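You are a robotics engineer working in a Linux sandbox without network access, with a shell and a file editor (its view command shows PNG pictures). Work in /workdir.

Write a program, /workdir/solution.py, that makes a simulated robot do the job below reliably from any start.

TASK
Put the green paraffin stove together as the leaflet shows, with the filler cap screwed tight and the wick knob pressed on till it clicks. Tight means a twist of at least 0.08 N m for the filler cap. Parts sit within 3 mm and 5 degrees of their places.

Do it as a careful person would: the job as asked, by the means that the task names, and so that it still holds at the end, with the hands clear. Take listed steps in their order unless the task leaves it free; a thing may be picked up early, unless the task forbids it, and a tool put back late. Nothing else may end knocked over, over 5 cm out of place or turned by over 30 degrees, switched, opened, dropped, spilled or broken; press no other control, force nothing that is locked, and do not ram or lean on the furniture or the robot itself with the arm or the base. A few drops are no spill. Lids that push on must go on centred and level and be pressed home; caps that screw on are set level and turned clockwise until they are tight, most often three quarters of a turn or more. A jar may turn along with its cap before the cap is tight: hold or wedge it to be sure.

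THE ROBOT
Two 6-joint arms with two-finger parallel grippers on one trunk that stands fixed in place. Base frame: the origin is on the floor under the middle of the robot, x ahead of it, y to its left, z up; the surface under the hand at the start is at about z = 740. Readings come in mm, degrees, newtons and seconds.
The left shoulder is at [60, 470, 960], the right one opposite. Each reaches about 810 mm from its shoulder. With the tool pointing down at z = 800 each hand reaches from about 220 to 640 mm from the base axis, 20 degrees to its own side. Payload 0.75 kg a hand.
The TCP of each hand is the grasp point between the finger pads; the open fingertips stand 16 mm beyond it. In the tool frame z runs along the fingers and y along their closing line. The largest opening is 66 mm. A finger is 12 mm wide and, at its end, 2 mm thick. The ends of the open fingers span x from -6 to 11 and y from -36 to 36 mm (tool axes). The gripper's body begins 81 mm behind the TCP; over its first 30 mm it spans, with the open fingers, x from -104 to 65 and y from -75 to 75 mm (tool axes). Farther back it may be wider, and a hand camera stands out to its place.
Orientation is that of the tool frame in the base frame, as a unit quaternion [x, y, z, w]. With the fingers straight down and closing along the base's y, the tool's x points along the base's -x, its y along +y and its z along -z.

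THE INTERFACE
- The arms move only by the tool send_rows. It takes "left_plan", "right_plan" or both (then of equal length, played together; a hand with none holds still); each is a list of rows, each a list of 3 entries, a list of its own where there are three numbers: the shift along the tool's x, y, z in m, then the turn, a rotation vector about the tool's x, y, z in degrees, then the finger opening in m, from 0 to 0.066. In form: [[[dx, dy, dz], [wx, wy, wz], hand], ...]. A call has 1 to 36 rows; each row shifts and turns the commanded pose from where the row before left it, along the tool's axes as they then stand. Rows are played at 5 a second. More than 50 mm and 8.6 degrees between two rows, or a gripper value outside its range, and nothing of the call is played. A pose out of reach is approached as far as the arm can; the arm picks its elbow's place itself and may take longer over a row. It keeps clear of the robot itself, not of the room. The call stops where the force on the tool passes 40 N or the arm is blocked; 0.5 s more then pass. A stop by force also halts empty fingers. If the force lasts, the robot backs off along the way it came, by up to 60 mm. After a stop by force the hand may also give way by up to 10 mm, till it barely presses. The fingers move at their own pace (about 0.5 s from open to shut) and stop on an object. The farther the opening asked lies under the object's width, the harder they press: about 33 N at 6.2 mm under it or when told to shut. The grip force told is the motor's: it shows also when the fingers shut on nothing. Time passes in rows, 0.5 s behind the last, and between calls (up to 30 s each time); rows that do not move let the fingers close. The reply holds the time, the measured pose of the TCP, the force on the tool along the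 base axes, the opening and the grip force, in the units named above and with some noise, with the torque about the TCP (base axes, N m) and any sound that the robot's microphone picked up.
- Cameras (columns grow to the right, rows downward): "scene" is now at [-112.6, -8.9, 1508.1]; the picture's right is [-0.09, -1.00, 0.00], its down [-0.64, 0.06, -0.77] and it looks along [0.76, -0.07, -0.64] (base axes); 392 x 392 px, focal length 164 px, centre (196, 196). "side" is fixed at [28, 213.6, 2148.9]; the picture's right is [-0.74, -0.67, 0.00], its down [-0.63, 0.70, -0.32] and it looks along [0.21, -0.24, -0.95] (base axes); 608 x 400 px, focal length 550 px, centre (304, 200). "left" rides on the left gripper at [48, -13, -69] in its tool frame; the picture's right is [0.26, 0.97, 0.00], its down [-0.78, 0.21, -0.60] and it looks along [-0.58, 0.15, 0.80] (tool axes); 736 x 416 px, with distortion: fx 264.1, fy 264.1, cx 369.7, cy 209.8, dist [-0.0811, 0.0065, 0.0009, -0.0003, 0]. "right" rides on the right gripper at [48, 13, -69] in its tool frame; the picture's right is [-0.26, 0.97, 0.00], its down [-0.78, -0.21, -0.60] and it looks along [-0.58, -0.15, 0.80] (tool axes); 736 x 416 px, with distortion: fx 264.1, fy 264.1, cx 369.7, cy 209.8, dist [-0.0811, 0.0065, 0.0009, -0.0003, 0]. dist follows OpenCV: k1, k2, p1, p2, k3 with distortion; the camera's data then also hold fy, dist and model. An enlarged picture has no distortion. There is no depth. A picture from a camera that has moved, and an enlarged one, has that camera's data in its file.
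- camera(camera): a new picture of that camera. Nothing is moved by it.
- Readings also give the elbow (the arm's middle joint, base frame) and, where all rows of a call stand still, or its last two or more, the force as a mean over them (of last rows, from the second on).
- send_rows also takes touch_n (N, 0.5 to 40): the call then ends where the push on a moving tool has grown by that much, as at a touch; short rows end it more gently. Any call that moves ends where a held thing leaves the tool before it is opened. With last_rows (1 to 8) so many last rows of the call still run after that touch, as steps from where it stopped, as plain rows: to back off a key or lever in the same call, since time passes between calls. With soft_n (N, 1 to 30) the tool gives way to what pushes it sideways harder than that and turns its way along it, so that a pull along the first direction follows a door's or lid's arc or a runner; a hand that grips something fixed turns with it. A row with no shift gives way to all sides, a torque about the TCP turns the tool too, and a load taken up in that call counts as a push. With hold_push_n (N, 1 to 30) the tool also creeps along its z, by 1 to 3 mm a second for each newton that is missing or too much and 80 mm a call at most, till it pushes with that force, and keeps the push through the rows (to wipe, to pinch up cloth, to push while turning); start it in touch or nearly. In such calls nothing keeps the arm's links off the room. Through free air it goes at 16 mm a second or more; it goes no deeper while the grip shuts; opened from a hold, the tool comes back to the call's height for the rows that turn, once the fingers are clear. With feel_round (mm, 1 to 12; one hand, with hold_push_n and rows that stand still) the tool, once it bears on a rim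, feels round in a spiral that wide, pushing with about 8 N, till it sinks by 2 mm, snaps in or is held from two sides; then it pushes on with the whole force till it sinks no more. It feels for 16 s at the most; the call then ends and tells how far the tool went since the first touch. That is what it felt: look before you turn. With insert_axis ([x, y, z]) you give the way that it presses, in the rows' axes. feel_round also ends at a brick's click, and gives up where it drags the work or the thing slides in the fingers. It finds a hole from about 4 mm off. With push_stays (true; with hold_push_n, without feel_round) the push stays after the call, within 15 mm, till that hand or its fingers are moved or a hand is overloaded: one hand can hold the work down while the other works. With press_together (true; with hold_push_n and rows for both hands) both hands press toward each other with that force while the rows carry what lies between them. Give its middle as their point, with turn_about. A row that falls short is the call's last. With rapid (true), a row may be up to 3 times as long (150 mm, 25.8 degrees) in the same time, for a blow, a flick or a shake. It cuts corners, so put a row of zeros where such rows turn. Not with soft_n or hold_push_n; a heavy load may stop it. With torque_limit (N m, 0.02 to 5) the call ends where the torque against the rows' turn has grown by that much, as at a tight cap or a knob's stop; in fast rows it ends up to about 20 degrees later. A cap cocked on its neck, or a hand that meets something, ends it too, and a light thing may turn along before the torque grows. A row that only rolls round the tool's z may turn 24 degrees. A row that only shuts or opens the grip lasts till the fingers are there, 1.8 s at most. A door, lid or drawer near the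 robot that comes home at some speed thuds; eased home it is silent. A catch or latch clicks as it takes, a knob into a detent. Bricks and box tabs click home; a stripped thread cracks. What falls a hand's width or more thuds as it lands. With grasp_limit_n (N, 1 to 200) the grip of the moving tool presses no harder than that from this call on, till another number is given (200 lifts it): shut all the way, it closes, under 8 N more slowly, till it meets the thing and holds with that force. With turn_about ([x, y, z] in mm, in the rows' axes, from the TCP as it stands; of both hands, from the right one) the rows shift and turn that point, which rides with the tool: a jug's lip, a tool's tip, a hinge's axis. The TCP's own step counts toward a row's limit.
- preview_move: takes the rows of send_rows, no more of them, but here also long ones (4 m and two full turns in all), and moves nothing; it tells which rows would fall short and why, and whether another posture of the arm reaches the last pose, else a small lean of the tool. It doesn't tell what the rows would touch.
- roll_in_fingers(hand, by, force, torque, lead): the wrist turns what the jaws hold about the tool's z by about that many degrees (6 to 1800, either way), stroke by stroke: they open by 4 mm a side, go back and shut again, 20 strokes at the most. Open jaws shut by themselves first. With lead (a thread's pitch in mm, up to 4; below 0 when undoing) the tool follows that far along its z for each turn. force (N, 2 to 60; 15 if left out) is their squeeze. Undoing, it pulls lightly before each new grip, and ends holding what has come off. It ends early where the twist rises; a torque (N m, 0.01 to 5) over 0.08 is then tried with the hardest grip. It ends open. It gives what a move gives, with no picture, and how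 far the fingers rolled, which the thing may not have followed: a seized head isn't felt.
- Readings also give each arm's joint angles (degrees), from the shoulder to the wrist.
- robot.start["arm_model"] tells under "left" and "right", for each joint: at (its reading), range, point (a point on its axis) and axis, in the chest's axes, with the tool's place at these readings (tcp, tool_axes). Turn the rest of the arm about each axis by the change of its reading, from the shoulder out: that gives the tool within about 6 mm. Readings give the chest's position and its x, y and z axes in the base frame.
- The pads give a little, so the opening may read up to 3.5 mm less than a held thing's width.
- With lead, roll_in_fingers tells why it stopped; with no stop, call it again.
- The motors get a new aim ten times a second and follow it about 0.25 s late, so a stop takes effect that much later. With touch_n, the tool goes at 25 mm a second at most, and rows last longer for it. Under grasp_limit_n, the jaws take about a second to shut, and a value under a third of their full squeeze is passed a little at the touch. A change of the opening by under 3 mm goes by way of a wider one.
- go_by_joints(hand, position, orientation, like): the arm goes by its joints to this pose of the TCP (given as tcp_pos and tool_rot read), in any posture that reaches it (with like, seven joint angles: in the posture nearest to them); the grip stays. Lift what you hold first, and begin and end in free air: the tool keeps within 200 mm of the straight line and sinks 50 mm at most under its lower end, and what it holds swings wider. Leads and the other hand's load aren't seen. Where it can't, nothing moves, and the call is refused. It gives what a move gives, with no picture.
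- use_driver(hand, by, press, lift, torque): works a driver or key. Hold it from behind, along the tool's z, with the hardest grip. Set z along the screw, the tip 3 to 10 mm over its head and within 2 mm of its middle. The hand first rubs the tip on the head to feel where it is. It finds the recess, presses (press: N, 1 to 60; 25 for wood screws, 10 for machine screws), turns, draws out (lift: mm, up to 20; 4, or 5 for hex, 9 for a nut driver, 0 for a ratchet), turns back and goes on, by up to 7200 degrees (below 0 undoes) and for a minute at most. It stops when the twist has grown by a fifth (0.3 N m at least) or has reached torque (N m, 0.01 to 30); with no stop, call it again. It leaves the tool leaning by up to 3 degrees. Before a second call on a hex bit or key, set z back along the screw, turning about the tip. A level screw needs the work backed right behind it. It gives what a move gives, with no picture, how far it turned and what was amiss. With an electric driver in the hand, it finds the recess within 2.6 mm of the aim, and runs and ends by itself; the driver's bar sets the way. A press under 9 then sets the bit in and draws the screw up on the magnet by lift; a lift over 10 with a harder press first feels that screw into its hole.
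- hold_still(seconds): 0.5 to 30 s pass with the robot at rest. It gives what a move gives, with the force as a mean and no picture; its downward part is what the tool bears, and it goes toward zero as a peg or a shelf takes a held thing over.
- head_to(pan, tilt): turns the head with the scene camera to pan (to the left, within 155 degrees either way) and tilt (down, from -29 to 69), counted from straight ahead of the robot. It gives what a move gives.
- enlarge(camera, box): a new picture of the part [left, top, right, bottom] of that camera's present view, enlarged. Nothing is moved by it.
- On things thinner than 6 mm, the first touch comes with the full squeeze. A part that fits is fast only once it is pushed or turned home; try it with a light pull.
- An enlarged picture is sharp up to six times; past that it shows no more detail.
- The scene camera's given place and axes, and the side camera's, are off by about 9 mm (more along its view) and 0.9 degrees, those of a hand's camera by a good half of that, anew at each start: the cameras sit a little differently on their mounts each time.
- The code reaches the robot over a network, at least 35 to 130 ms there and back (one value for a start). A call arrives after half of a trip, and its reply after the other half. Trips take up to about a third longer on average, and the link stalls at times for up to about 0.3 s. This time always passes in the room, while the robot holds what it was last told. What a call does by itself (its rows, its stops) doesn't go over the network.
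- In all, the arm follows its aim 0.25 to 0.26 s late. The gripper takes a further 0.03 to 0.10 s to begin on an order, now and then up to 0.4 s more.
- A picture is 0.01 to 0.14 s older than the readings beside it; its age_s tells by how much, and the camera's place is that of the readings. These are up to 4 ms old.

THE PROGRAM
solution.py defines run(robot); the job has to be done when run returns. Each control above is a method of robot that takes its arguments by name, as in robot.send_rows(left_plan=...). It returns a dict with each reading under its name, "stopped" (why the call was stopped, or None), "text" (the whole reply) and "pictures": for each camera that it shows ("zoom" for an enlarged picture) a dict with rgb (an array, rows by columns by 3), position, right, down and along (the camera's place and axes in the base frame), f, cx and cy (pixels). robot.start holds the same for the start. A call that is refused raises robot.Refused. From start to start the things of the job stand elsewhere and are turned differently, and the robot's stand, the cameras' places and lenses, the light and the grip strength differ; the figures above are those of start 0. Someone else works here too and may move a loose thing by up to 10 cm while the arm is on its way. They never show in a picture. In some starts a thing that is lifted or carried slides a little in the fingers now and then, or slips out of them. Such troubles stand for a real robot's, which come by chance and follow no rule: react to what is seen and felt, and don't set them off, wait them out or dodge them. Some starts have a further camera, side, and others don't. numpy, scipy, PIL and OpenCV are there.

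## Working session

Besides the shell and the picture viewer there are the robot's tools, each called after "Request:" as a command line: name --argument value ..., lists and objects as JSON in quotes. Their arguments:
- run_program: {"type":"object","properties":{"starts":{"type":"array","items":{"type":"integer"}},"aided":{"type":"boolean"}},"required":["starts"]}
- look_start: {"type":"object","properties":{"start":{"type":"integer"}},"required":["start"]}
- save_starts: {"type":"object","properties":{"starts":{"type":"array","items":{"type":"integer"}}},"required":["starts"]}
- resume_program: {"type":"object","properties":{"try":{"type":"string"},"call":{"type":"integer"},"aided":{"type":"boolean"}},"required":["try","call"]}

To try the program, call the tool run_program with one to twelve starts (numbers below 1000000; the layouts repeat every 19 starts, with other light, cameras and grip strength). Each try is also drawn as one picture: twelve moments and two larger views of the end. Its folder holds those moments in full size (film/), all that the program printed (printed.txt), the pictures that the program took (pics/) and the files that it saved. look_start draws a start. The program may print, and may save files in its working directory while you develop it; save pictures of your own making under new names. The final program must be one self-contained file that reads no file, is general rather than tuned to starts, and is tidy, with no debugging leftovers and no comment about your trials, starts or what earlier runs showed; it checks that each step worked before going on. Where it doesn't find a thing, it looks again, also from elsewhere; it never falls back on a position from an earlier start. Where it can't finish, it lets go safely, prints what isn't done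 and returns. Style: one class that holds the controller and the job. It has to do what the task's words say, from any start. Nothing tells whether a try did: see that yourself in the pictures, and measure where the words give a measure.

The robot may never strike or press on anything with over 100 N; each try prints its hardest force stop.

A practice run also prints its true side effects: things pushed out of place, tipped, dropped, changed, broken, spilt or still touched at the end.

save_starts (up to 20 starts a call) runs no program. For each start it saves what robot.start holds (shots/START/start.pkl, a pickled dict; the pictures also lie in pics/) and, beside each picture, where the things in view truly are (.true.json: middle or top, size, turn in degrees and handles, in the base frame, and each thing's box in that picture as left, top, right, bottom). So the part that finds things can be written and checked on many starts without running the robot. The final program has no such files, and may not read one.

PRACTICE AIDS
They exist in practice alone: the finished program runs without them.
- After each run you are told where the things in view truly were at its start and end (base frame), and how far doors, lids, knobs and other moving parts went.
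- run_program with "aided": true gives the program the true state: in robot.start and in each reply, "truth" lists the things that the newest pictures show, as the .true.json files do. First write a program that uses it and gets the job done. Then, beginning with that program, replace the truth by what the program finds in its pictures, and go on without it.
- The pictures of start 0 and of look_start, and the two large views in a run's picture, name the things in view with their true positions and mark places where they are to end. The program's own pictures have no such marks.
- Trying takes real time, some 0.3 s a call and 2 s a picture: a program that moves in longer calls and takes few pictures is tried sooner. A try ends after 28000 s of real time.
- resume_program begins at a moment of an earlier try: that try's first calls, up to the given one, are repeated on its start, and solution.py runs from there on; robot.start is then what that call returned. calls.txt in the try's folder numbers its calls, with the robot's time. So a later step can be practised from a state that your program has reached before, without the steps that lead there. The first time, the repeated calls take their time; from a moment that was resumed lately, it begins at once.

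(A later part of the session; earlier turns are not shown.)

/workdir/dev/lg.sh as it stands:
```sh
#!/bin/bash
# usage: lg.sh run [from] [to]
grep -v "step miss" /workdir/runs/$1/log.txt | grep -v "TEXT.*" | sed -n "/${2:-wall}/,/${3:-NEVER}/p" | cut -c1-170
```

View /workdir/runs/018_start0/film.png

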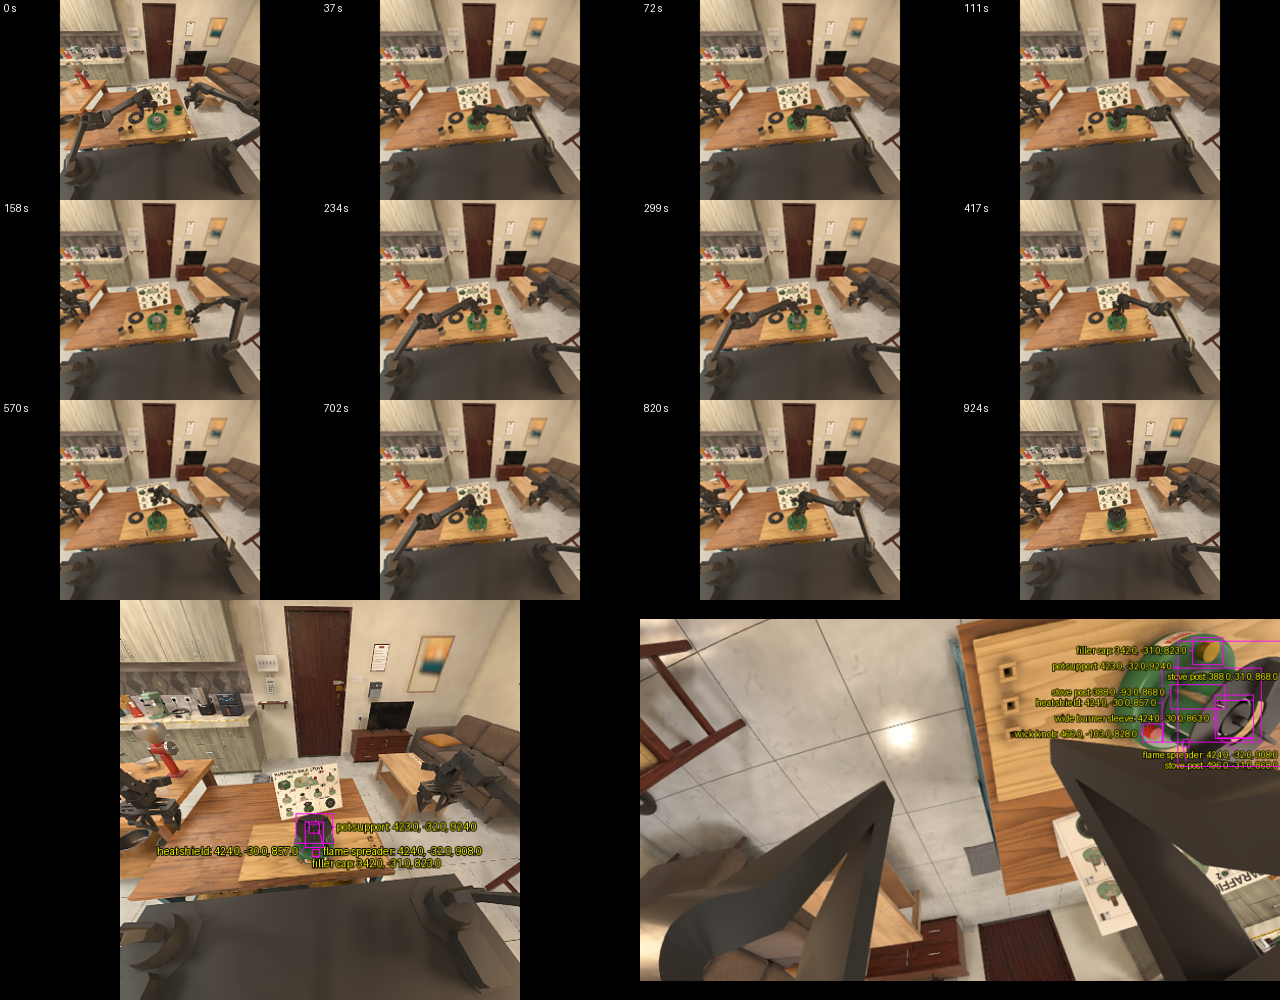

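```bash
cd /workdir; for r in 0 7 9 12; do echo "== $r"; grep -E "TROUBLE|INSPECT|ENTER False|HOME False|SAID|STROKE True|RELAY|MARK part9|MOUNTED 9" runs/018_start$r/log.txt | cut -c1-150; done
```

```text
== 0
[39 48] ENTER False [0.55 0.8  4.  ] tilt 0.2
[95] SAID send_rows ['stopped in row 7 (right hand): the torque grew by the amount asked; the commanded pose is now the measured one']
[101 137] STROKE True
[139] SAID send_rows ['heard: snap']
[185 232] ENTER False [-0.59 -0.72  6.6 ] tilt 0.3
[215 256] INSPECT narrow sleeve [ 0.18 -0.09  0.21] tilt 0.1
[267 315] INSPECT wide sleeve [-0.5   0.7   0.48] tilt 0.2
[308 359] ENTER False [ 0.38 -0.07  6.47] tilt 0.3
[333 378] INSPECT flame spreader [-0.26 -1.02 -0.13] tilt 0.0
[387 435] INSPECT heat shield [ 0.37  0.35 -0.04] tilt 0.1
[428 477] HOME False clicked False [-0.04 -0.17 11.22]
[435 483] TROUBLE a pose is out of the right arm's reach
[441 489] TROUBLE the post can't be set down as it is held
[447 496] RELAY [284.57  69.34 751.7 ]
[513 572] INSPECT post [ 0.13  0.32 -0.38] tilt 0.1
[550 613] HOME False clicked False [-0.58  0.25  6.33]
[569 629] ENTER False [ 0.13 -0.03 30.13] tilt 0.1
[583 640] ENTER False [-0.31  0.74 27.3 ] tilt 0.1
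[589 643] TROUBLE a pose is out of the left arm's reach
[618 672] HOME False clicked False [0.17 0.35 7.43]
[643 692] HOME False clicked False [ 0.27  0.36 11.53]
[668 711] HOME False clicked False [-1.    0.38  8.39]
[689 727] ENTER False [-0.06  0.94 28.42] tilt 0.2
[723 756] INSPECT post [ 0.15 -0.03  0.18] tilt 0.3
[767 801] HOME False clicked False [-0.43 -0.52 10.81]
[788 817] ENTER False [-0.15  0.44 28.79] tilt 0.3
[808 830] HOME False clicked False [-1.1  -0.36  3.3 ]
[846 863] INSPECT post [-0.5  -0.35 -0.13] tilt 0.4
[846 863] MARK part9 real 2928
[895 919] INSPECT pot support [-1.12 -0.16  0.13] tilt 0.7
[895 919] MOUNTED 9 True
== 7
[37 70] RELAY [395.99  50.27 752.58]
[84 137] ENTER False [ 0.78 -0.24  3.89] tilt 0.3
[196 277] STROKE True
[219 308] RELAY [489.3   -0.07 752.58]
[278] SAID send_rows ['heard: snap']
[319 430] ENTER False [0.37 0.5  6.11] tilt 0.3
[349 455] INSPECT narrow sleeve [-0.55  0.5  -0.01] tilt 0.1
[406 513] INSPECT wide sleeve [-0.23  0.54  0.41] tilt 0.1
[428 542] RELAY [454.     0.35 752.58]
[495 619] INSPECT flame spreader [-0.54  0.82  0.87] tilt 1.9
[513 645] RELAY [427.02 -63.38 752.58]
[573 729] INSPECT heat shield [-0.98  0.44  0.51] tilt 0.3
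[629 794] INSPECT post [ 0.68 -0.25 -0.18] tilt 0.2
[651 825] RELAY [387.46   5.3  752.58]
[705 896] HOME False clicked False [ 0.18 -0.23 12.31]
[744 933] INSPECT post [-0.46  0.07 -0.22] tilt 0.3
[765 962] RELAY [387.46   5.3  752.58]
[837 1047] INSPECT post [ 0.05  0.16 -0.59] tilt 0.1
[837 1047] MARK part9 real 3237
[875 1095] INSPECT pot support [ 0.81 -0.29  0.23] tilt 0.2
[875 1095] MOUNTED 9 True
== 9
[22 28] RELAY [400.57  83.39 751.06]
[71 94] ENTER False [-0.33 -0.15  7.75] tilt 0.3
[175] SAID send_rows ['stopped in row 6 (left hand): the torque grew by the amount asked; the commanded pose is now the measured one']
[181 227] STROKE True
[232] SAID send_rows ['heard: snap']
[277 326] ENTER False [-0.    0.46  5.68] tilt 0.3
[293 339] ENTER False [-0.1  -0.14  8.66] tilt 0.5
[320 361] INSPECT narrow sleeve [-0.33  0.27  0.01] tilt 0.2
[362 406] INSPECT wide sleeve [-0.39  0.2   0.04] tilt 0.1
[399 448] INSPECT flame spreader [-0.84  0.09 -0.  ] tilt 0.2
[452 504] INSPECT heat shield [-0.56  0.3   0.37] tilt 0.7
[499 559] INSPECT post [ 0.1   0.2  -0.54] tilt 0.1
[557 622] INSPECT post [-0.51  0.07  0.18] tilt 0.3
[618 684] INSPECT post [ 0.05  0.12 -0.08] tilt 0.1
[618 684] MARK part9 real 2205
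[651 724] ENTER False [-0.2  -0.07 14.16] tilt 0.3
[682 748] INSPECT pot support [-0.22  0.64 -0.51] tilt 0.5
[682 748] MOUNTED 9 True
== 12
[18 25] RELAY [346.65 129.52 751.91]
[105] SAID send_rows ['stopped in row 7 (left hand): the torque grew by the amount asked; the commanded pose is now the measured one']
[111 164] STROKE True
[161 227] ENTER False [-1.82 -1.11 14.08] tilt 0.7
[179] SAID send_rows ['heard: snap']
[237 304] INSPECT narrow sleeve [ 0.25 -0.72 -0.28] tilt 0.1
[295 362] INSPECT wide sleeve [-0.09 -0.59 -0.05] tilt 0.1
[321 392] ENTER False [-0.26  0.53  8.28] tilt 0.1
[335 402] ENTER False [0.3  0.91 6.83] tilt 0.3
[365 425] INSPECT flame spreader [-0.05 -0.27 -0.32] tilt 0.1
[419 489] INSPECT heat shield [-1.26 -1.23  0.86] tilt 0.6
[457 542] ENTER False [ 0.4   0.24 28.37] tilt 0.4
[493 574] INSPECT post [ 0.42  0.34 -0.51] tilt 0.1
[527 619] HOME False clicked False [-1.09 -0.22 11.32]
[534 625] TROUBLE a pose is out of the right arm's reach
[540 632] TROUBLE the post can't be set down as it is held
[546 638] RELAY [339.45 -71.45 751.91]
[622 728] INSPECT post [-0.66  0.42 -0.19] tilt 0.3
[680 789] INSPECT post [0.32 0.09 0.32] tilt 0.1
[680 789] MARK part9 real 2471
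[726 846] INSPECT pot support [ 0.29  1.13 -0.07] tilt 0.4
[726 846] MOUNTED 9 True
```

```bash
cd /workdir; sed -n '/MARK part6/,/RELAY/p' runs/018_start0/log.txt | cut -c1-150 | tail -62
```

```text
[387 435] MARK part6 real 1484
[387 435] PICK post right (0, 0, 88) 15 24 at [ 433.61 -344.83  751.65]
[389 439] fit POST pic 389 sup 0.89/103 d [ 0.6 -0.3 -0.2 -0.1 -0.   0. ] tilt 0.2
[391 442]   step miss [ 0.75 -0.23 -1.67] lag [-0.18  0.2  -0.    0.06  0.06 -0.32]
[392 443]   step miss [-0.86 -0.17  0.5 ] lag [-0.11  0.13 -0.07 -0.22  0.44  0.21]
[393 444]   step miss [-0.03  0.85 -0.53] lag [ 0.05  0.18  0.   -0.34  0.22  0.45]
[394 445]   step miss [ 0.79  0.97 -0.43] lag [ 0.34  0.37 -0.16 -0.36  0.14  0.49]
[395 446]   step miss [-0.14 -0.16  1.99] lag [ 0.29  0.12 -0.28 -0.22  0.55  0.18]
[396 448]   step miss [-1.23 -0.97 -1.02] lag [ 0.16  0.09 -0.03 -0.41  0.47  0.34]
[397 449]   step miss [-0.01 -0.55 -1.88] lag [ 0.2   0.31  0.12 -0.43  0.12  0.5 ]
[398 449] fit POST pic 398 sup 0.82/102 d [ 0.4  0.8 -0.1  0.1  0.   0. ] tilt 0.1
[399 450]   step miss [0.62 0.31 1.42] lag [-0.16  0.07  0.21  0.24 -0.09 -0.54]
[400 450]   step miss [-0.19  0.41 -1.24] lag [-0.07  0.12  0.2   0.25 -0.67 -0.43]
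[402 453]   step miss [-1.31 -1.35 -2.32] lag [-0.2   2.32  0.81  0.42 -0.59 -0.72]
[403 454]   step miss [-0.91 -0.53 -0.41] lag [-0.24  2.34  0.81  0.08 -0.32 -0.32]
[404 455]   step miss [-0.    1.04  0.63] lag [-0.15  2.33  0.67  0.23 -0.15 -0.3 ]
[405 456]   step miss [ 0.13 -0.33 -0.96] lag [ 0.07  2.41  0.8  -0.02 -0.43  0.05]
[406 457]   step miss [-0.2  -0.09  1.2 ] lag [ 0.02  2.23  0.76 -0.01 -0.24  0.03]
[407 457] held POST pic 407 sup 0.95/120 d [ 0.4 -0.   0.8  0.7 -1.9  0. ] tilt 1.7
[407 457] picked width 10.8 33.0 grip [22.21 -0.85 98.82]
[407 457] MARK held6 real 1539
[409 463] held POST pic 409 sup 0.86/120 d [-0. -0. -0.  0.  0. -0.] tilt 0.3
[410 463] fit TANK pic 410 sup 0.67/88 d [0.2 0.1 0.  0.  0.  0.1] tilt 0.0
[411 465]   step miss [ 2.42  2.85 -0.08] lag [-0.14  0.5   0.85  0.19 -0.1  -0.18]
[412 466]   step miss [-0.03 -0.67 -0.62] lag [-0.12  3.    0.4   0.06  0.07 -0.09]
[413 466]   step miss [-0.67 -0.03 -0.7 ] lag [-0.17  2.42  1.66  0.28 -0.68 -0.24]
[414 467]   step miss [-0.1  -0.8   2.59] lag [-0.04  0.31  0.94  0.11 -0.23 -0.4 ]
[415 468]   step miss [ 0.83  0.3  -0.13] lag [-0.12  0.8  -0.34  0.07  0.68 -0.31]
[416 469]   step miss [ 0.37  0.48 -2.32] lag [-0.11  3.34 -0.18  0.03  0.38 -0.11]
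[417 469]   step miss [-1.26  0.45  0.66] lag [-0.1   2.87  0.6   0.26 -0.48 -0.16]
[418 470]   step miss [-0.33  0.33 -0.84] lag [ 0.18  0.3   1.45  0.05 -0.87  0.24]
[419 471]   step miss [-0.67 -0.75 -3.35] lag [ 0.19  0.46  1.74  0.05 -1.04  0.16]
[420 472]   step miss [-1.23 -1.1   1.66] lag [ 0.17  0.41  1.48  0.09 -0.48  0.17]
[421 472]   step miss [2.25 0.96 0.28] lag [ 0.19  0.56  1.34 -0.12 -0.37  0.23]
[422 473]   step miss [-2.69 -3.06 -9.48] lag [-0.07  0.75  2.26  0.07 -1.28 -0.09]
[422 473] ENTER True [-2.69 -3.06 19.4 ] tilt 1.1
[423 474] SINK from [-2.69 -3.06 19.4 ] to [-1.69 -1.88 25.81] F [19.8, 21.7, 4.2]
[424 474] held POST pic 424 sup 0.83/120 d [ 0.1  0.  -0.1  1.1 -2.2  0. ] tilt 2.2
[425 476]   bear 3.5 foot [70.39 -1.7  78.7 ] F [-6.5, -7.2, -0.1]
[426 476] held POST pic 426 sup 0.86/106 d [ 0.1  0.  -0.2  0.6 -1.2  0. ] tilt 2.6
[427 477]   bear 3.5 foot [70.72 -1.12 71.11] F [-2.7, -5.8, -2.6]
[428 477] held POST pic 428 sup 0.88/98 d [-0.   0.   0.1  0.3 -1.   0. ] tilt 2.9
[428 477] HOME False clicked False [-0.04 -0.17 11.22]
[430 479]   step miss [ 0.14 -0.68 -5.8 ] lag [-0.04  0.62  1.61 -0.04 -1.08 -0.03]
[431 480]   step miss [-0.08 -0.41 -7.7 ] lag [-0.11  2.04  0.21 -0.06 -0.15 -0.12]
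[432 482]   step miss [-1.63  1.66 19.54] lag [ 0.08  3.05 -0.66 -0.01  0.6   0.02]
[433 483]   step miss [-0.79 -1.88 -7.43] lag [ 0.12 -0.14  2.24  0.11 -0.9  -0.17]
[434 483] held POST pic 434 sup 0.83/120 d [ 0.1  0.  -0.4 -0.2  0.7  0. ] tilt 2.0
[435 483] fit TANK pic 435 sup 0.84/88 d [ 0.1 -0.7 -0.2  0.   0.1 -0.4] tilt 0.1
[435 483] TROUBLE a pose is out of the right arm's reach
[437 485]   step miss [-0.22 -0.03 -2.97] lag [-0.01  3.02  0.82 -0.09 -0.45 -0.07]
[438 487]   step miss [-0.68 -0.16  3.71] lag [ 0.04  2.98  0.24 -0.08  0.09 -0.03]
[439 488]   step miss [-0.05  0.38 -1.57] lag [ 0.09  2.77  0.94 -0.04 -0.45 -0.15]
[440 489]   step miss [-0.12 -0.19  7.64] lag [ 0.13  2.25  0.56 -0.15 -0.19 -0.01]
[441 489]   step miss [-0.61  0.62  0.15] lag [ 0.11  2.01  1.02  0.11 -0.48 -0.  ]
[441 489] TROUBLE the post can't be set down as it is held
[443 491]   step miss [-0.82  0.02  4.77] lag [ 0.04  2.41  1.66 -0.1  -0.74 -0.01]
[444 492]   step miss [-0.08 -0.03  2.08] lag [ 0.07  1.32  3.42 -0.01 -1.89 -0.09]
[445 493]   step miss [-0.88 -0.79 -0.84] lag [ 0.11 -1.26  4.01 -0.09 -1.96  0.17]
[446 495]   step miss [-0.4  -0.36 -1.4 ] lag [ 0.12 -0.44  2.64 -0.09 -0.96 -0.07]
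[447 496]   step miss [-0.45  0.04  2.12] lag [ 0.12  1.17  3.67  0.01 -1.55 -0.09]
[447 496] RELAY [284.57  69.34 751.7 ]
```

```bash
cd /workdir; dev/lg.sh 018_start0 "MARK part7" "MARK part8" | cut -c1-130
```

```text
[513 572] MARK part7 real 1890
[513 572] PICK post left (0, 0, 88) 0 252 at [285.68  72.22 751.58]
[516 582] fit POST pic 516 sup 0.87/137 d [-0.  -0.3  0.1  0.   0.5 -0. ] tilt 0.1
[525 591] fit POST pic 525 sup 0.92/132 d [ 0.1 -0.1 -0.3 -0.  -0.   0. ] tilt 0.1
[531 596] held POST pic 531 sup 0.87/113 d [-0.  -0.3  0.4 -0.2 -0.2 -0. ] tilt 0.3
[531 596] picked width 10.8 33.5 grip [  1.56   0.26 101.15]
[531 596] MARK held7 real 1945
[533 601] held POST pic 533 sup 0.91/113 d [-0.   0.1  0.1  0.1  0.  -0. ] tilt 0.1
[534 601] fit TANK pic 534 sup 0.77/157 d [-0.1  0.6  0.2  0.   0.1  0. ] tilt 0.1
[543 609] ENTER True [-0.17  0.14 25.43] tilt 0.2
[545 611] SINK from [-0.17  0.14 25.43] to [ 0.84 -0.58 21.72] F [4.4, -5.7, 4.1]
[546 611] held POST pic 546 sup 0.86/113 d [ 0.   0.  -0.1  0.4  0.  -0. ] tilt 0.3
[547 612]   bear 3.5 foot [-36.9   64.02  72.58] F [-0.7, 0.4, 2.4]
[548 612] held POST pic 548 sup 0.89/97 d [-0.  -0.1 -0.2 -0.4  0.3 -0. ] tilt 0.4
[549 613]   bear 3.5 foot [-37.76  64.8   66.74] F [-0.9, 1.3, 3.3]
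[550 613] held POST pic 550 sup 0.87/92 d [ 0.  -0.1 -0.1 -1.3  0.6 -0. ] tilt 0.8
[550 613] HOME False clicked False [-0.58  0.25  6.33]
[556 618] held POST pic 556 sup 0.92/113 d [-0.   0.2  0.6 -1.  -0.1 -0. ] tilt 1.8
[557 618] fit TANK pic 557 sup 0.72/126 d [ 0.1  0.3  0.4  0.   0.1 -0. ] tilt 0.1
[569 629] ENTER False [ 0.13 -0.03 30.13] tilt 0.1
[573 632] held POST pic 573 sup 0.89/114 d [ 0.  -0.1 -0.1 -1.9  0.6 -0. ] tilt 1.8
[574 632] fit TANK pic 574 sup 0.71/120 d [-0.1 -0.   0.4  0.   0.1  0. ] tilt 0.1
[583 640] ENTER False [-0.31  0.74 27.3 ] tilt 0.1
[588 643] held POST pic 588 sup 0.92/113 d [-0.1 -0.3 -0.2 -2.9  0.9  0. ] tilt 2.6
[589 643] fit TANK pic 589 sup 0.73/116 d [ 0.1  0.1  0.3  0.   0.  -0. ] tilt 0.1
[589 643] TROUBLE a pose is out of the left arm's reach
[597 656] held POST pic 597 sup 0.92/113 d [-0.  -0.1 -0.1  0.  -0.  -0. ] tilt 0.2
[598 656] fit TANK pic 598 sup 0.66/146 d [ 0.3  0.2  0.5  0.   0.1 -0. ] tilt 0.1
[611 667] ENTER True [ 0.59 -0.56 22.61] tilt 0.1
[613 669] SINK from [ 0.59 -0.56 22.61] to [ 0.47 -0.84 17.3 ] F [14.7, -22.3, 3.9]
[614 669] held POST pic 614 sup 0.89/113 d [-0.1  0.2  0.7 -0.2 -0.1  0. ] tilt 0.3
[615 671]   bear 3.5 foot [-35.89  61.33  73.22] F [4.5, -5.3, 4.7]
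[616 671] held POST pic 616 sup 0.87/107 d [ 0.  -0.1 -0.5  0.6  0.1  0. ] tilt 0.5
[617 672]   bear 3.5 foot [-36.66  63.01  68.26] F [-9.2, 15.1, -2.4]
[618 672] held POST pic 618 sup 0.84/99 d [ 0.  -0.1 -0.3 -0.  -0.6  0. ] tilt 0.4
[618 672] HOME False clicked False [0.17 0.35 7.43]
[624 678] held POST pic 624 sup 0.92/113 d [-0.  -0.  -0.  -0.5  0.  -0. ] tilt 0.4
[625 678] fit TANK pic 625 sup 0.72/143 d [-0.1  0.   0.3  0.   0.1 -0.1] tilt 0.1
[637 688] ENTER True [ 0.32 -0.55 25.92] tilt 0.2
[638 689] SINK from [ 0.32 -0.55 25.92] to [ 1.08 -1.84 25.4 ] F [13.1, -20.2, 4.9]
[639 689] held POST pic 639 sup 0.93/113 d [-0.   0.   0.   0.3  0.3 -0. ] tilt 0.3
[640 690]   bear 3.5 foot [-36.64  60.85  80.74] F [3.9, -4.3, 5.8]
[641 690] held POST pic 641 sup 0.89/114 d [ 0.   0.1  0.3  0.5 -0.5  0. ] tilt 0.3
[642 692]   bear 3.5 foot [-36.94  62.97  72.27] F [-9.4, 16.5, -2.4]
[643 692] held POST pic 643 sup 0.85/100 d [ 0.  -0.  -0.3 -0.1 -0.7 -0. ] tilt 0.8
[643 692] HOME False clicked False [ 0.27  0.36 11.53]
[648 696] held POST pic 648 sup 0.94/112 d [-0.1 -0.   0.  -0.1  0.7 -0. ] tilt 0.5
[649 696] fit TANK pic 649 sup 0.73/142 d [-0.   0.2  0.5  0.   0.1 -0. ] tilt 0.1
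[661 706] ENTER True [ 1.13  0.02 25.53] tilt 0.2
[663 708] SINK from [ 1.13  0.02 25.53] to [ 1.08 -0.58 21.41] F [13.6, -20.8, 3.5]
[664 708] held POST pic 664 sup 0.88/114 d [-0.  -0.1 -0.4  0.5  0.9  0. ] tilt 1.1
[665 710]   bear 3.5 foot [-36.23  62.95  74.01] F [-5.9, 9.8, -0.5]
[666 710] held POST pic 666 sup 0.87/104 d [ 0.  -0.   0.2 -0.4 -0.3 -0. ] tilt 1.1
[667 711]   bear 3.5 foot [-37.05  62.95  69.08] F [5.5, -7.4, 5.5]
[668 711] held POST pic 668 sup 0.83/101 d [ 0.   0.  -0.1 -0.  -0.6  0. ] tilt 0.8
[668 711] HOME False clicked False [-1.    0.38  8.39]
[674 716] held POST pic 674 sup 0.94/112 d [-0.  -0.   0.1 -0.9  0.3 -0. ] tilt 1.3
[675 716] fit TANK pic 675 sup 0.73/145 d [0.2 0.1 0.3 0.  0.1 0.1] tilt 0.1
[689 727] ENTER False [-0.06  0.94 28.42] tilt 0.2
[692 729] held POST pic 692 sup 0.94/113 d [-0.  -0.   0.  -0.4  0.3 -0. ] tilt 0.3
[693 729] fit TANK pic 693 sup 0.73/129 d [-0.1 -0.3  0.4  0.   0.1 -0. ] tilt 0.1
[703 738] ENTER True [ 1.15  0.09 24.49] tilt 0.3
[707 741] SINK from [ 1.15  0.09 24.49] to [ 1.6   0.55 11.48] F [11.4, -16.3, 1.7]
[708 741] held POST pic 708 sup 0.88/101 d [ 0.  -0.  -0.1 -0.2  0.   0. ] tilt 0.5
[709 743]   bear 3.5 foot [-35.81  62.25  66.51] F [2.9, -2.4, 4.4]
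[710 743] held POST pic 710 sup 0.85/99 d [-0.  -0.  -0.   0.1  0.  -0. ] tilt 0.5
[711 745]   bear 3.5 foot [-37.16  62.12  60.6 ] F [0.8, 2.2, 1.8]
[712 745] held POST pic 712 sup 0.85/92 d [ 0.   0.1  0.   0.2 -0.7  0. ] tilt 0.4
[712 745] HOME True clicked False [0.97 0.23 0.18]
[722 756] fit POST pic 722 sup 0.84/124 d [ 0.1 -0.1 -0.5 -0.2  0.   0. ] tilt 0.3
[723 756] fit TANK pic 723 sup 0.80/179 d [ 0.4 -0.4  0.3  0.   0.1  0.2] tilt 0.1
[723 756] INSPECT post [ 0.15 -0.03  0.18] tilt 0.3
[723 756] MOUNTED 7 True
[723 756] MARK part8 real 2516
```

```bash
cd /workdir; for r in 0 7 9 12; do echo "== $r"; grep -B6 "ENTER False" runs/018_start$r/log.txt | grep -v "^--" | sed 's/  */ /g; s/step miss//' | cut -c1-100; done | head -120
```

```text
== 0
[34 44]  [ 0.74 -0.61 0.44] lag [-0.14 0.64 0.17 0.02 0.58 0.03]
[35 45]  [0.69 2.03 0.23] lag [-0.07 0.68 -0.02 -0.15 0.23 0.16]
[36 46]  [0.29 1.31 0.21] lag [ 0.1 0.67 -0.09 -0.15 -0.03 0.12]
[37 46]  [0.28 1.32 1.81] lag [ 0.17 0.67 -0.47 -0.1 0.2 0.05]
[38 47]  [0.33 1.35 1.6 ] lag [ 0.17 0.44 -0.42 0.05 -0.07 -0.09]
[39 48]  [0.55 0.8 1.61] lag [-0.04 0.32 -0.51 0.43 -0.11 -0.17]
[39 48] ENTER False [0.55 0.8 4. ] tilt 0.2
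[180 228]  [-1.36 1.51 0.61] lag [ 0.01 2.68 1.02 -0.12 -0.48 0.08]
[181 229]  [-0.04 -0.07 0.21] lag [ 0.07 2.64 1.03 -0.15 -0.03 0.01]
[182 230]  [ 0.68 -0.87 0.8 ] lag [ 0.07 2.56 1.07 -0.17 -0.28 0.06]
[183 231]  [ 0.15 -0.7 0.5 ] lag [ 0.1 2.5 1.13 -0.18 -0.45 0.09]
[184 231]  [-1.56 0.55 0.9 ] lag [ 0.12 -0.05 1.58 0.04 -0.66 -0.01]
[185 232]  [-0.59 -0.72 1.6 ] lag [ 0.26 -0.06 1.31 0.07 0.07 -0.07]
[185 232] ENTER False [-0.59 -0.72 6.6 ] tilt 0.3
[303 355]  [-0.62 -0.67 0.14] lag [-0.11 3. -0.04 0.17 0.06 -0.2 ]
[304 356]  [-0.21 -0.02 0.56] lag [-0.1 2.87 0.2 0.23 0.04 -0.16]
[305 357]  [-0.16 -0.05 1.68] lag [-0.03 2.85 0.27 0.14 -0.01 -0.12]
[306 358]  [-0.67 -0.55 1.8 ] lag [ 0. 2.66 0.62 0.14 -0.15 -0.1 ]
[307 358]  [-0.72 -1.22 0.16] lag [ 0.01 0.1 1.39 0.12 -0.66 -0.14]
[308 359]  [ 0.38 -0.07 0.06] lag [ 0.04 0.35 0.9 -0.09 0.25 -0.05]
[308 359] ENTER False [ 0.38 -0.07 6.47] tilt 0.3
[564 625]  [ 0.85 -0.8 1.22] lag [ 0.05 1.88 1.31 -0.19 -0.8 0.13]
[565 626]  [ 0.25 -0.3 0.33] lag [ 0.04 1.87 1.51 -0.16 -1.05 0.13]
[566 627]  [-0.96 1.05 0.32] lag [ 0.05 1.75 1.68 -0.16 -0.46 0.14]
[567 628]  [-0.41 -0.09 1.88] lag [ 0.08 1.72 1.7 -0.09 -0.44 0.11]
[568 628]  [-0.31 -0.09 2. ] lag [ 0.19 1.75 1.61 -0.09 -0.34 0.1 ]
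[569 629]  [ 0.13 -0.03 2. ] lag [ 0.19 1.68 1.7 -0.06 -0.41 0.07]
[569 629] ENTER False [ 0.13 -0.03 30.13] tilt 0.1
[578 636]  [-0.45 -0.39 0.99] lag [ 0.26 1.99 1.89 0.02 -1.12 -0.03]
[579 637]  [ 0.27 -0.23 -0.61] lag [ 0.3 1.79 2.38 -0.05 -1.11 0.16]
[580 638]  [0.54 0.02 1.9 ] lag [ 0.25 1.77 2.03 -0.1 -0.85 0.15]
[581 638]  [0.44 0.24 0.51] lag [ 0.12 1.91 1.63 -0.13 -0.55 0.16]
[582 639]  [-0.46 1.53 -0.78] lag [ 0.04 1.61 2.71 -0.15 -1.17 0.13]
[583 640]  [-0.31 0.74 2.68] lag [-0.01 1.55 2.28 -0.13 -0.53 0.13]
[583 640] ENTER False [-0.31 0.74 27.3 ] tilt 0.1
[684 724]  [-0.79 0.08 0.49] lag [ 0.21 0.2 1.44 0.04 -0.83 -0.07]
[685 724]  [-0.08 0.17 -1.29] lag [0.22 0.78 0.23 0.05 0.22 0.08]
[686 725]  [ 1.35 -1.08 2.24] lag [ 0.12 3.07 -0.23 0.05 0.35 0.05]
[687 726]  [ 0.62 -0.59 1.3 ] lag [ 0. 2.81 -0.02 0.06 0.1 0.23]
[688 727]  [-1.39 1.94 2.13] lag [-0.03 2.65 0.26 0.11 -0.12 0.23]
[689 727]  [-0.06 0.94 1.99] lag [ 0. 2.61 -0.03 -0.05 0.8 0.07]
[689 727] ENTER False [-0.06 0.94 28.42] tilt 0.2
[783 813]  [-0.47 -0.25 -1.06] lag [-0.09 1.76 0.75 -0.01 -0.85 0.06]
[784 814]  [-0.95 -1.17 2.1 ] lag [-0.02 1.82 0.34 -0.06 0.36 0.04]
[785 815]  [2. 1.94 0.74] lag [-0.02 1.78 0.17 -0.12 0.02 0.09]
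[786 815]  [ 0.19 -0.28 0.6 ] lag [-0.11 1.79 0.03 -0.08 -0.3 0.05]
[787 816]  [-0.13 -0.68 1.62] lag [-0.15 1.84 -0. -0.11 -0.05 0.06]
[788 817]  [-0.15 0.44 1.69] lag [-0.19 1.79 -0.24 0.02 0.56 0.07]
[788 817] ENTER False [-0.15 0.44 28.79] tilt 0.3
== 7
[79 132]  [-0.38 0.49 -0.55] lag [ 0.14 0.24 0.37 -0. -0.01 0. ]
[80 133]  [-0.1 0.34 -0.69] lag [ 0.1 0.27 0.41 -0.05 -0.09 0.02]
[81 134]  [-0.01 0.15 0.78] lag [ 0.05 0.11 0.54 -0.07 -0.17 0.06]
[82 135]  [-0.93 1.05 -1.04] lag [-0.03 -0.04 0.72 0.01 -0.12 0.01]
[83 136]  [-0.85 1.07 1.7 ] lag [-0.08 -0.2 0.64 -0.03 0.45 -0.04]
[84 137]  [ 0.78 -0.24 1.84] lag [-0.14 -0.39 0.58 -0.03 0.51 0.02]
[84 137] ENTER False [ 0.78 -0.24 3.89] tilt 0.3
[314 426]  [ 1.04 -0.23 -0.11] lag [ 0.01 0.36 0.98 -0.13 0.11 0.22]
[315 427]  [-1.45 0.59 -0.58] lag [ 0.04 0.44 0.89 -0.19 0.08 0.37]
[316 428]  [ 1.99 -1.79 2.29] lag [ 0.02 0.44 0.18 -0.01 0.49 0.05]
[317 428]  [ 1.4 -0.93 0.26] lag [ 0.23 0.46 0.16 -0.2 -0.36 0.25]
[318 429]  [ 1.32 -0.72 1.7 ] lag [ 0.23 0.38 0.03 -0.19 -0.16 0.11]
[319 430]  [0.37 0.5 1.41] lag [ 0.13 0.18 0.11 -0.14 -0.08 0.02]
[319 430] ENTER False [0.37 0.5 6.11] tilt 0.3
== 9
[66 90]  [-1.94 1.06 -0.71] lag [-0.06 1.48 0.84 -0. -0.37 0.09]
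[67 91]  [ 0.13 -0.58 1.37] lag [-0.06 1.39 0.71 0.17 0.37 -0.05]
[68 92]  [ 1.27 -0.36 1.85] lag [ 0.13 1.43 0.64 -0.2 -0.29 0.13]
[69 93]  [0.4 0.1 1.99] lag [-0.04 1.38 0.67 -0.12 -0.43 0.06]
[70 94]  [ 0.41 -0.02 2. ] lag [-0.1 1.34 0.69 -0.12 -0.54 0.07]
[71 94]  [-0.33 -0.15 2. ] lag [-0.06 1.35 0.62 -0.12 -0.42 0.02]
[71 94] ENTER False [-0.33 -0.15 7.75] tilt 0.3
[272 323]  [-0.79 0.68 -0.86] lag [-0.02 0.52 0.89 -0.13 -0.33 -0.11]
[273 323]  [ 1.78 -1.24 1.41] lag [-0.04 0.5 0.48 -0.06 0.29 -0.04]
[274 324]  [ 1.78 -1.24 1.3 ] lag [ 0.09 0.54 -0.21 -0.06 0.25 -0.04]
[275 325]  [ 0.66 -0.31 0.51] lag [ 0.15 0.61 -0.46 -0.09 0.37 -0.16]
[276 326]  [-0.43 0.74 0.91] lag [ 0.1 0.56 -0.58 -0.13 0.7 -0.08]
[277 326]  [-0. 0.46 0.5 ] lag [-0.06 0.6 -0.75 -0.14 1.01 -0.07]
[277 326] ENTER False [-0. 0.46 5.68] tilt 0.3
[288 335]  [0.58 0.22 1.53] lag [ 0.09 2.45 0.14 -0.22 -0.13 0.12]
[289 336]  [-0.31 0.11 0.6 ] lag [-0.03 2.44 0.04 -0.21 0.2 0.17]
[290 336]  [-0.3 0.02 2. ] lag [-0.01 2.43 0.01 -0.21 0.51 0.13]
[291 337]  [ 1.05 -0.88 1.69] lag [ 0.04 2.4 0.11 -0.19 0.16 0.19]
[292 338]  [ 0.51 -0.62 1.9 ] lag [ 0.14 2.38 -0.27 -0.18 0.51 0.18]
[293 339]  [-0.1 -0.14 0.4 ] lag [ 0.18 2.34 -0.31 -0.17 0.58 0.14]
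[293 339] ENTER False [-0.1 -0.14 8.66] tilt 0.5
[646 720]  [-3.12 0.85 -0.8 ] lag [ 0.31 2.35 0. -0.09 0.69 0.17]
[647 721]  [ 0.06 0.48 -0.04] lag [ 0.29 2.32 0.42 -0.07 1.11 0.27]
[648 722]  [ 2.96 -0.73 2.98] lag [ 0.11 2.31 -0.38 -0.14 1. 0.42]
[649 722]  [-0.38 0.27 0.36] lag [-0.02 2.32 -0.21 -0.03 0.4 0.09]
[650 723]  [-0.23 -0.06 1.87] lag [ 0.05 2.33 -0.24 -0.13 0.94 0.11]
[651 724]  [-0.2 -0.07 1.94] lag [ 0.12 2.29 -0.2 -0.15 0.91 0.13]
[651 724] ENTER False [-0.2 -0.07 14.16] tilt 0.3
== 12
[156 223]  [ 0.18 -0.28 -1.62] lag [ 0.09 0.94 1.52 0.33 -1.08 -0.03]
[157 224]  [-0.58 -1.06 -0.65] lag [ 0.01 0.84 1.84 0.26 -1.09 0.11]
[158 224]  [0.81 0.06 4.03] lag [-0.1 0.9 0.6 0.3 0.27 0.07]
[159 225]  [ 1.41 1.15 -0.07] lag [-0.12 0.92 0.62 0.22 -0.23 0.15]
[160 226]  [1.32 1.06 1.6 ] lag [-0.14 0.82 0.56 0.22 -1.03 0.2 ]
[161 227]  [-1.82 -1.11 0.52] lag [-0.1 0.77 0.48 0.23 -0.39 0.13]
[161 227] ENTER False [-1.82 -1.11 14.08] tilt 0.7
[316 388]  [ 0.21 -1.3 2.45] lag [-0.02 2.66 0.09 -0.18 0.28 0.03]
[317 389]  [ 0.21 0.26 -1.71] lag [ 0.04 2.68 0.37 -0. 0. -0.08]
[318 390]  [0.03 0.14 1. ] lag [-0.03 2.61 0.33 -0.02 0.08 0.03]
[319 390]  [-0.19 0.76 0.21] lag [-0.08 2.47 0.87 -0.01 -0.34 -0.05]
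[320 391]  [-0.16 0.74 2.1 ] lag [-0.15 2.42 0.93 -0.01 -0.2 -0.05]
[321 392]  [-0.26 0.53 1.9 ] lag [-0.19 2.44 0.51 -0.01 0.36 -0.06]
[321 392] ENTER False [-0.26 0.53 8.28] tilt 0.1
[330 398]  [-0.12 0.41 -0.67] lag [-0.14 0.12 1.48 -0.08 -0.71 -0.1 ]
[331 398]  [-0.02 0.32 -0.55] lag [-0.16 0.49 0.84 -0.09 -0.1 -0.1 ]
[332 399]  [ 0.28 -1.87 0.82] lag [-0.03 2.88 0.37 -0.18 0.08 0.09]
[333 400]  [ 0.16 -0.55 1.82] lag [ 0.17 2.9 0.01 -0.18 -0.19 -0.04]
[334 401]  [ 0.18 -0.37 1.9 ] lag [ 0.18 2.8 -0.19 -0.18 0.39 -0.05]
[335 402]  [0.3 0.91 0.81] lag [ 0.11 2.75 -0.25 -0.21 0.57 -0.07]
[335 402] ENTER False [0.3 0.91 6.83] tilt 0.3
[452 538]  [0.72 0.17 0.8 ] lag [-0.17 3. 0.78 0.24 -0.19 -0.07]
[453 539]  [-0.95 -0.18 0.06] lag [-0.07 2.84 1.03 0.01 -0.4 0.2 ]
[454 540]  [0.31 1.9 3.59] lag [0.1 2.85 0.47 0.03 0.02 0.21]
[455 541]  [-0.79 -1.06 -0.8 ] lag [ 0.16 2.74 0.95 0.09 -0.64 0.05]
```

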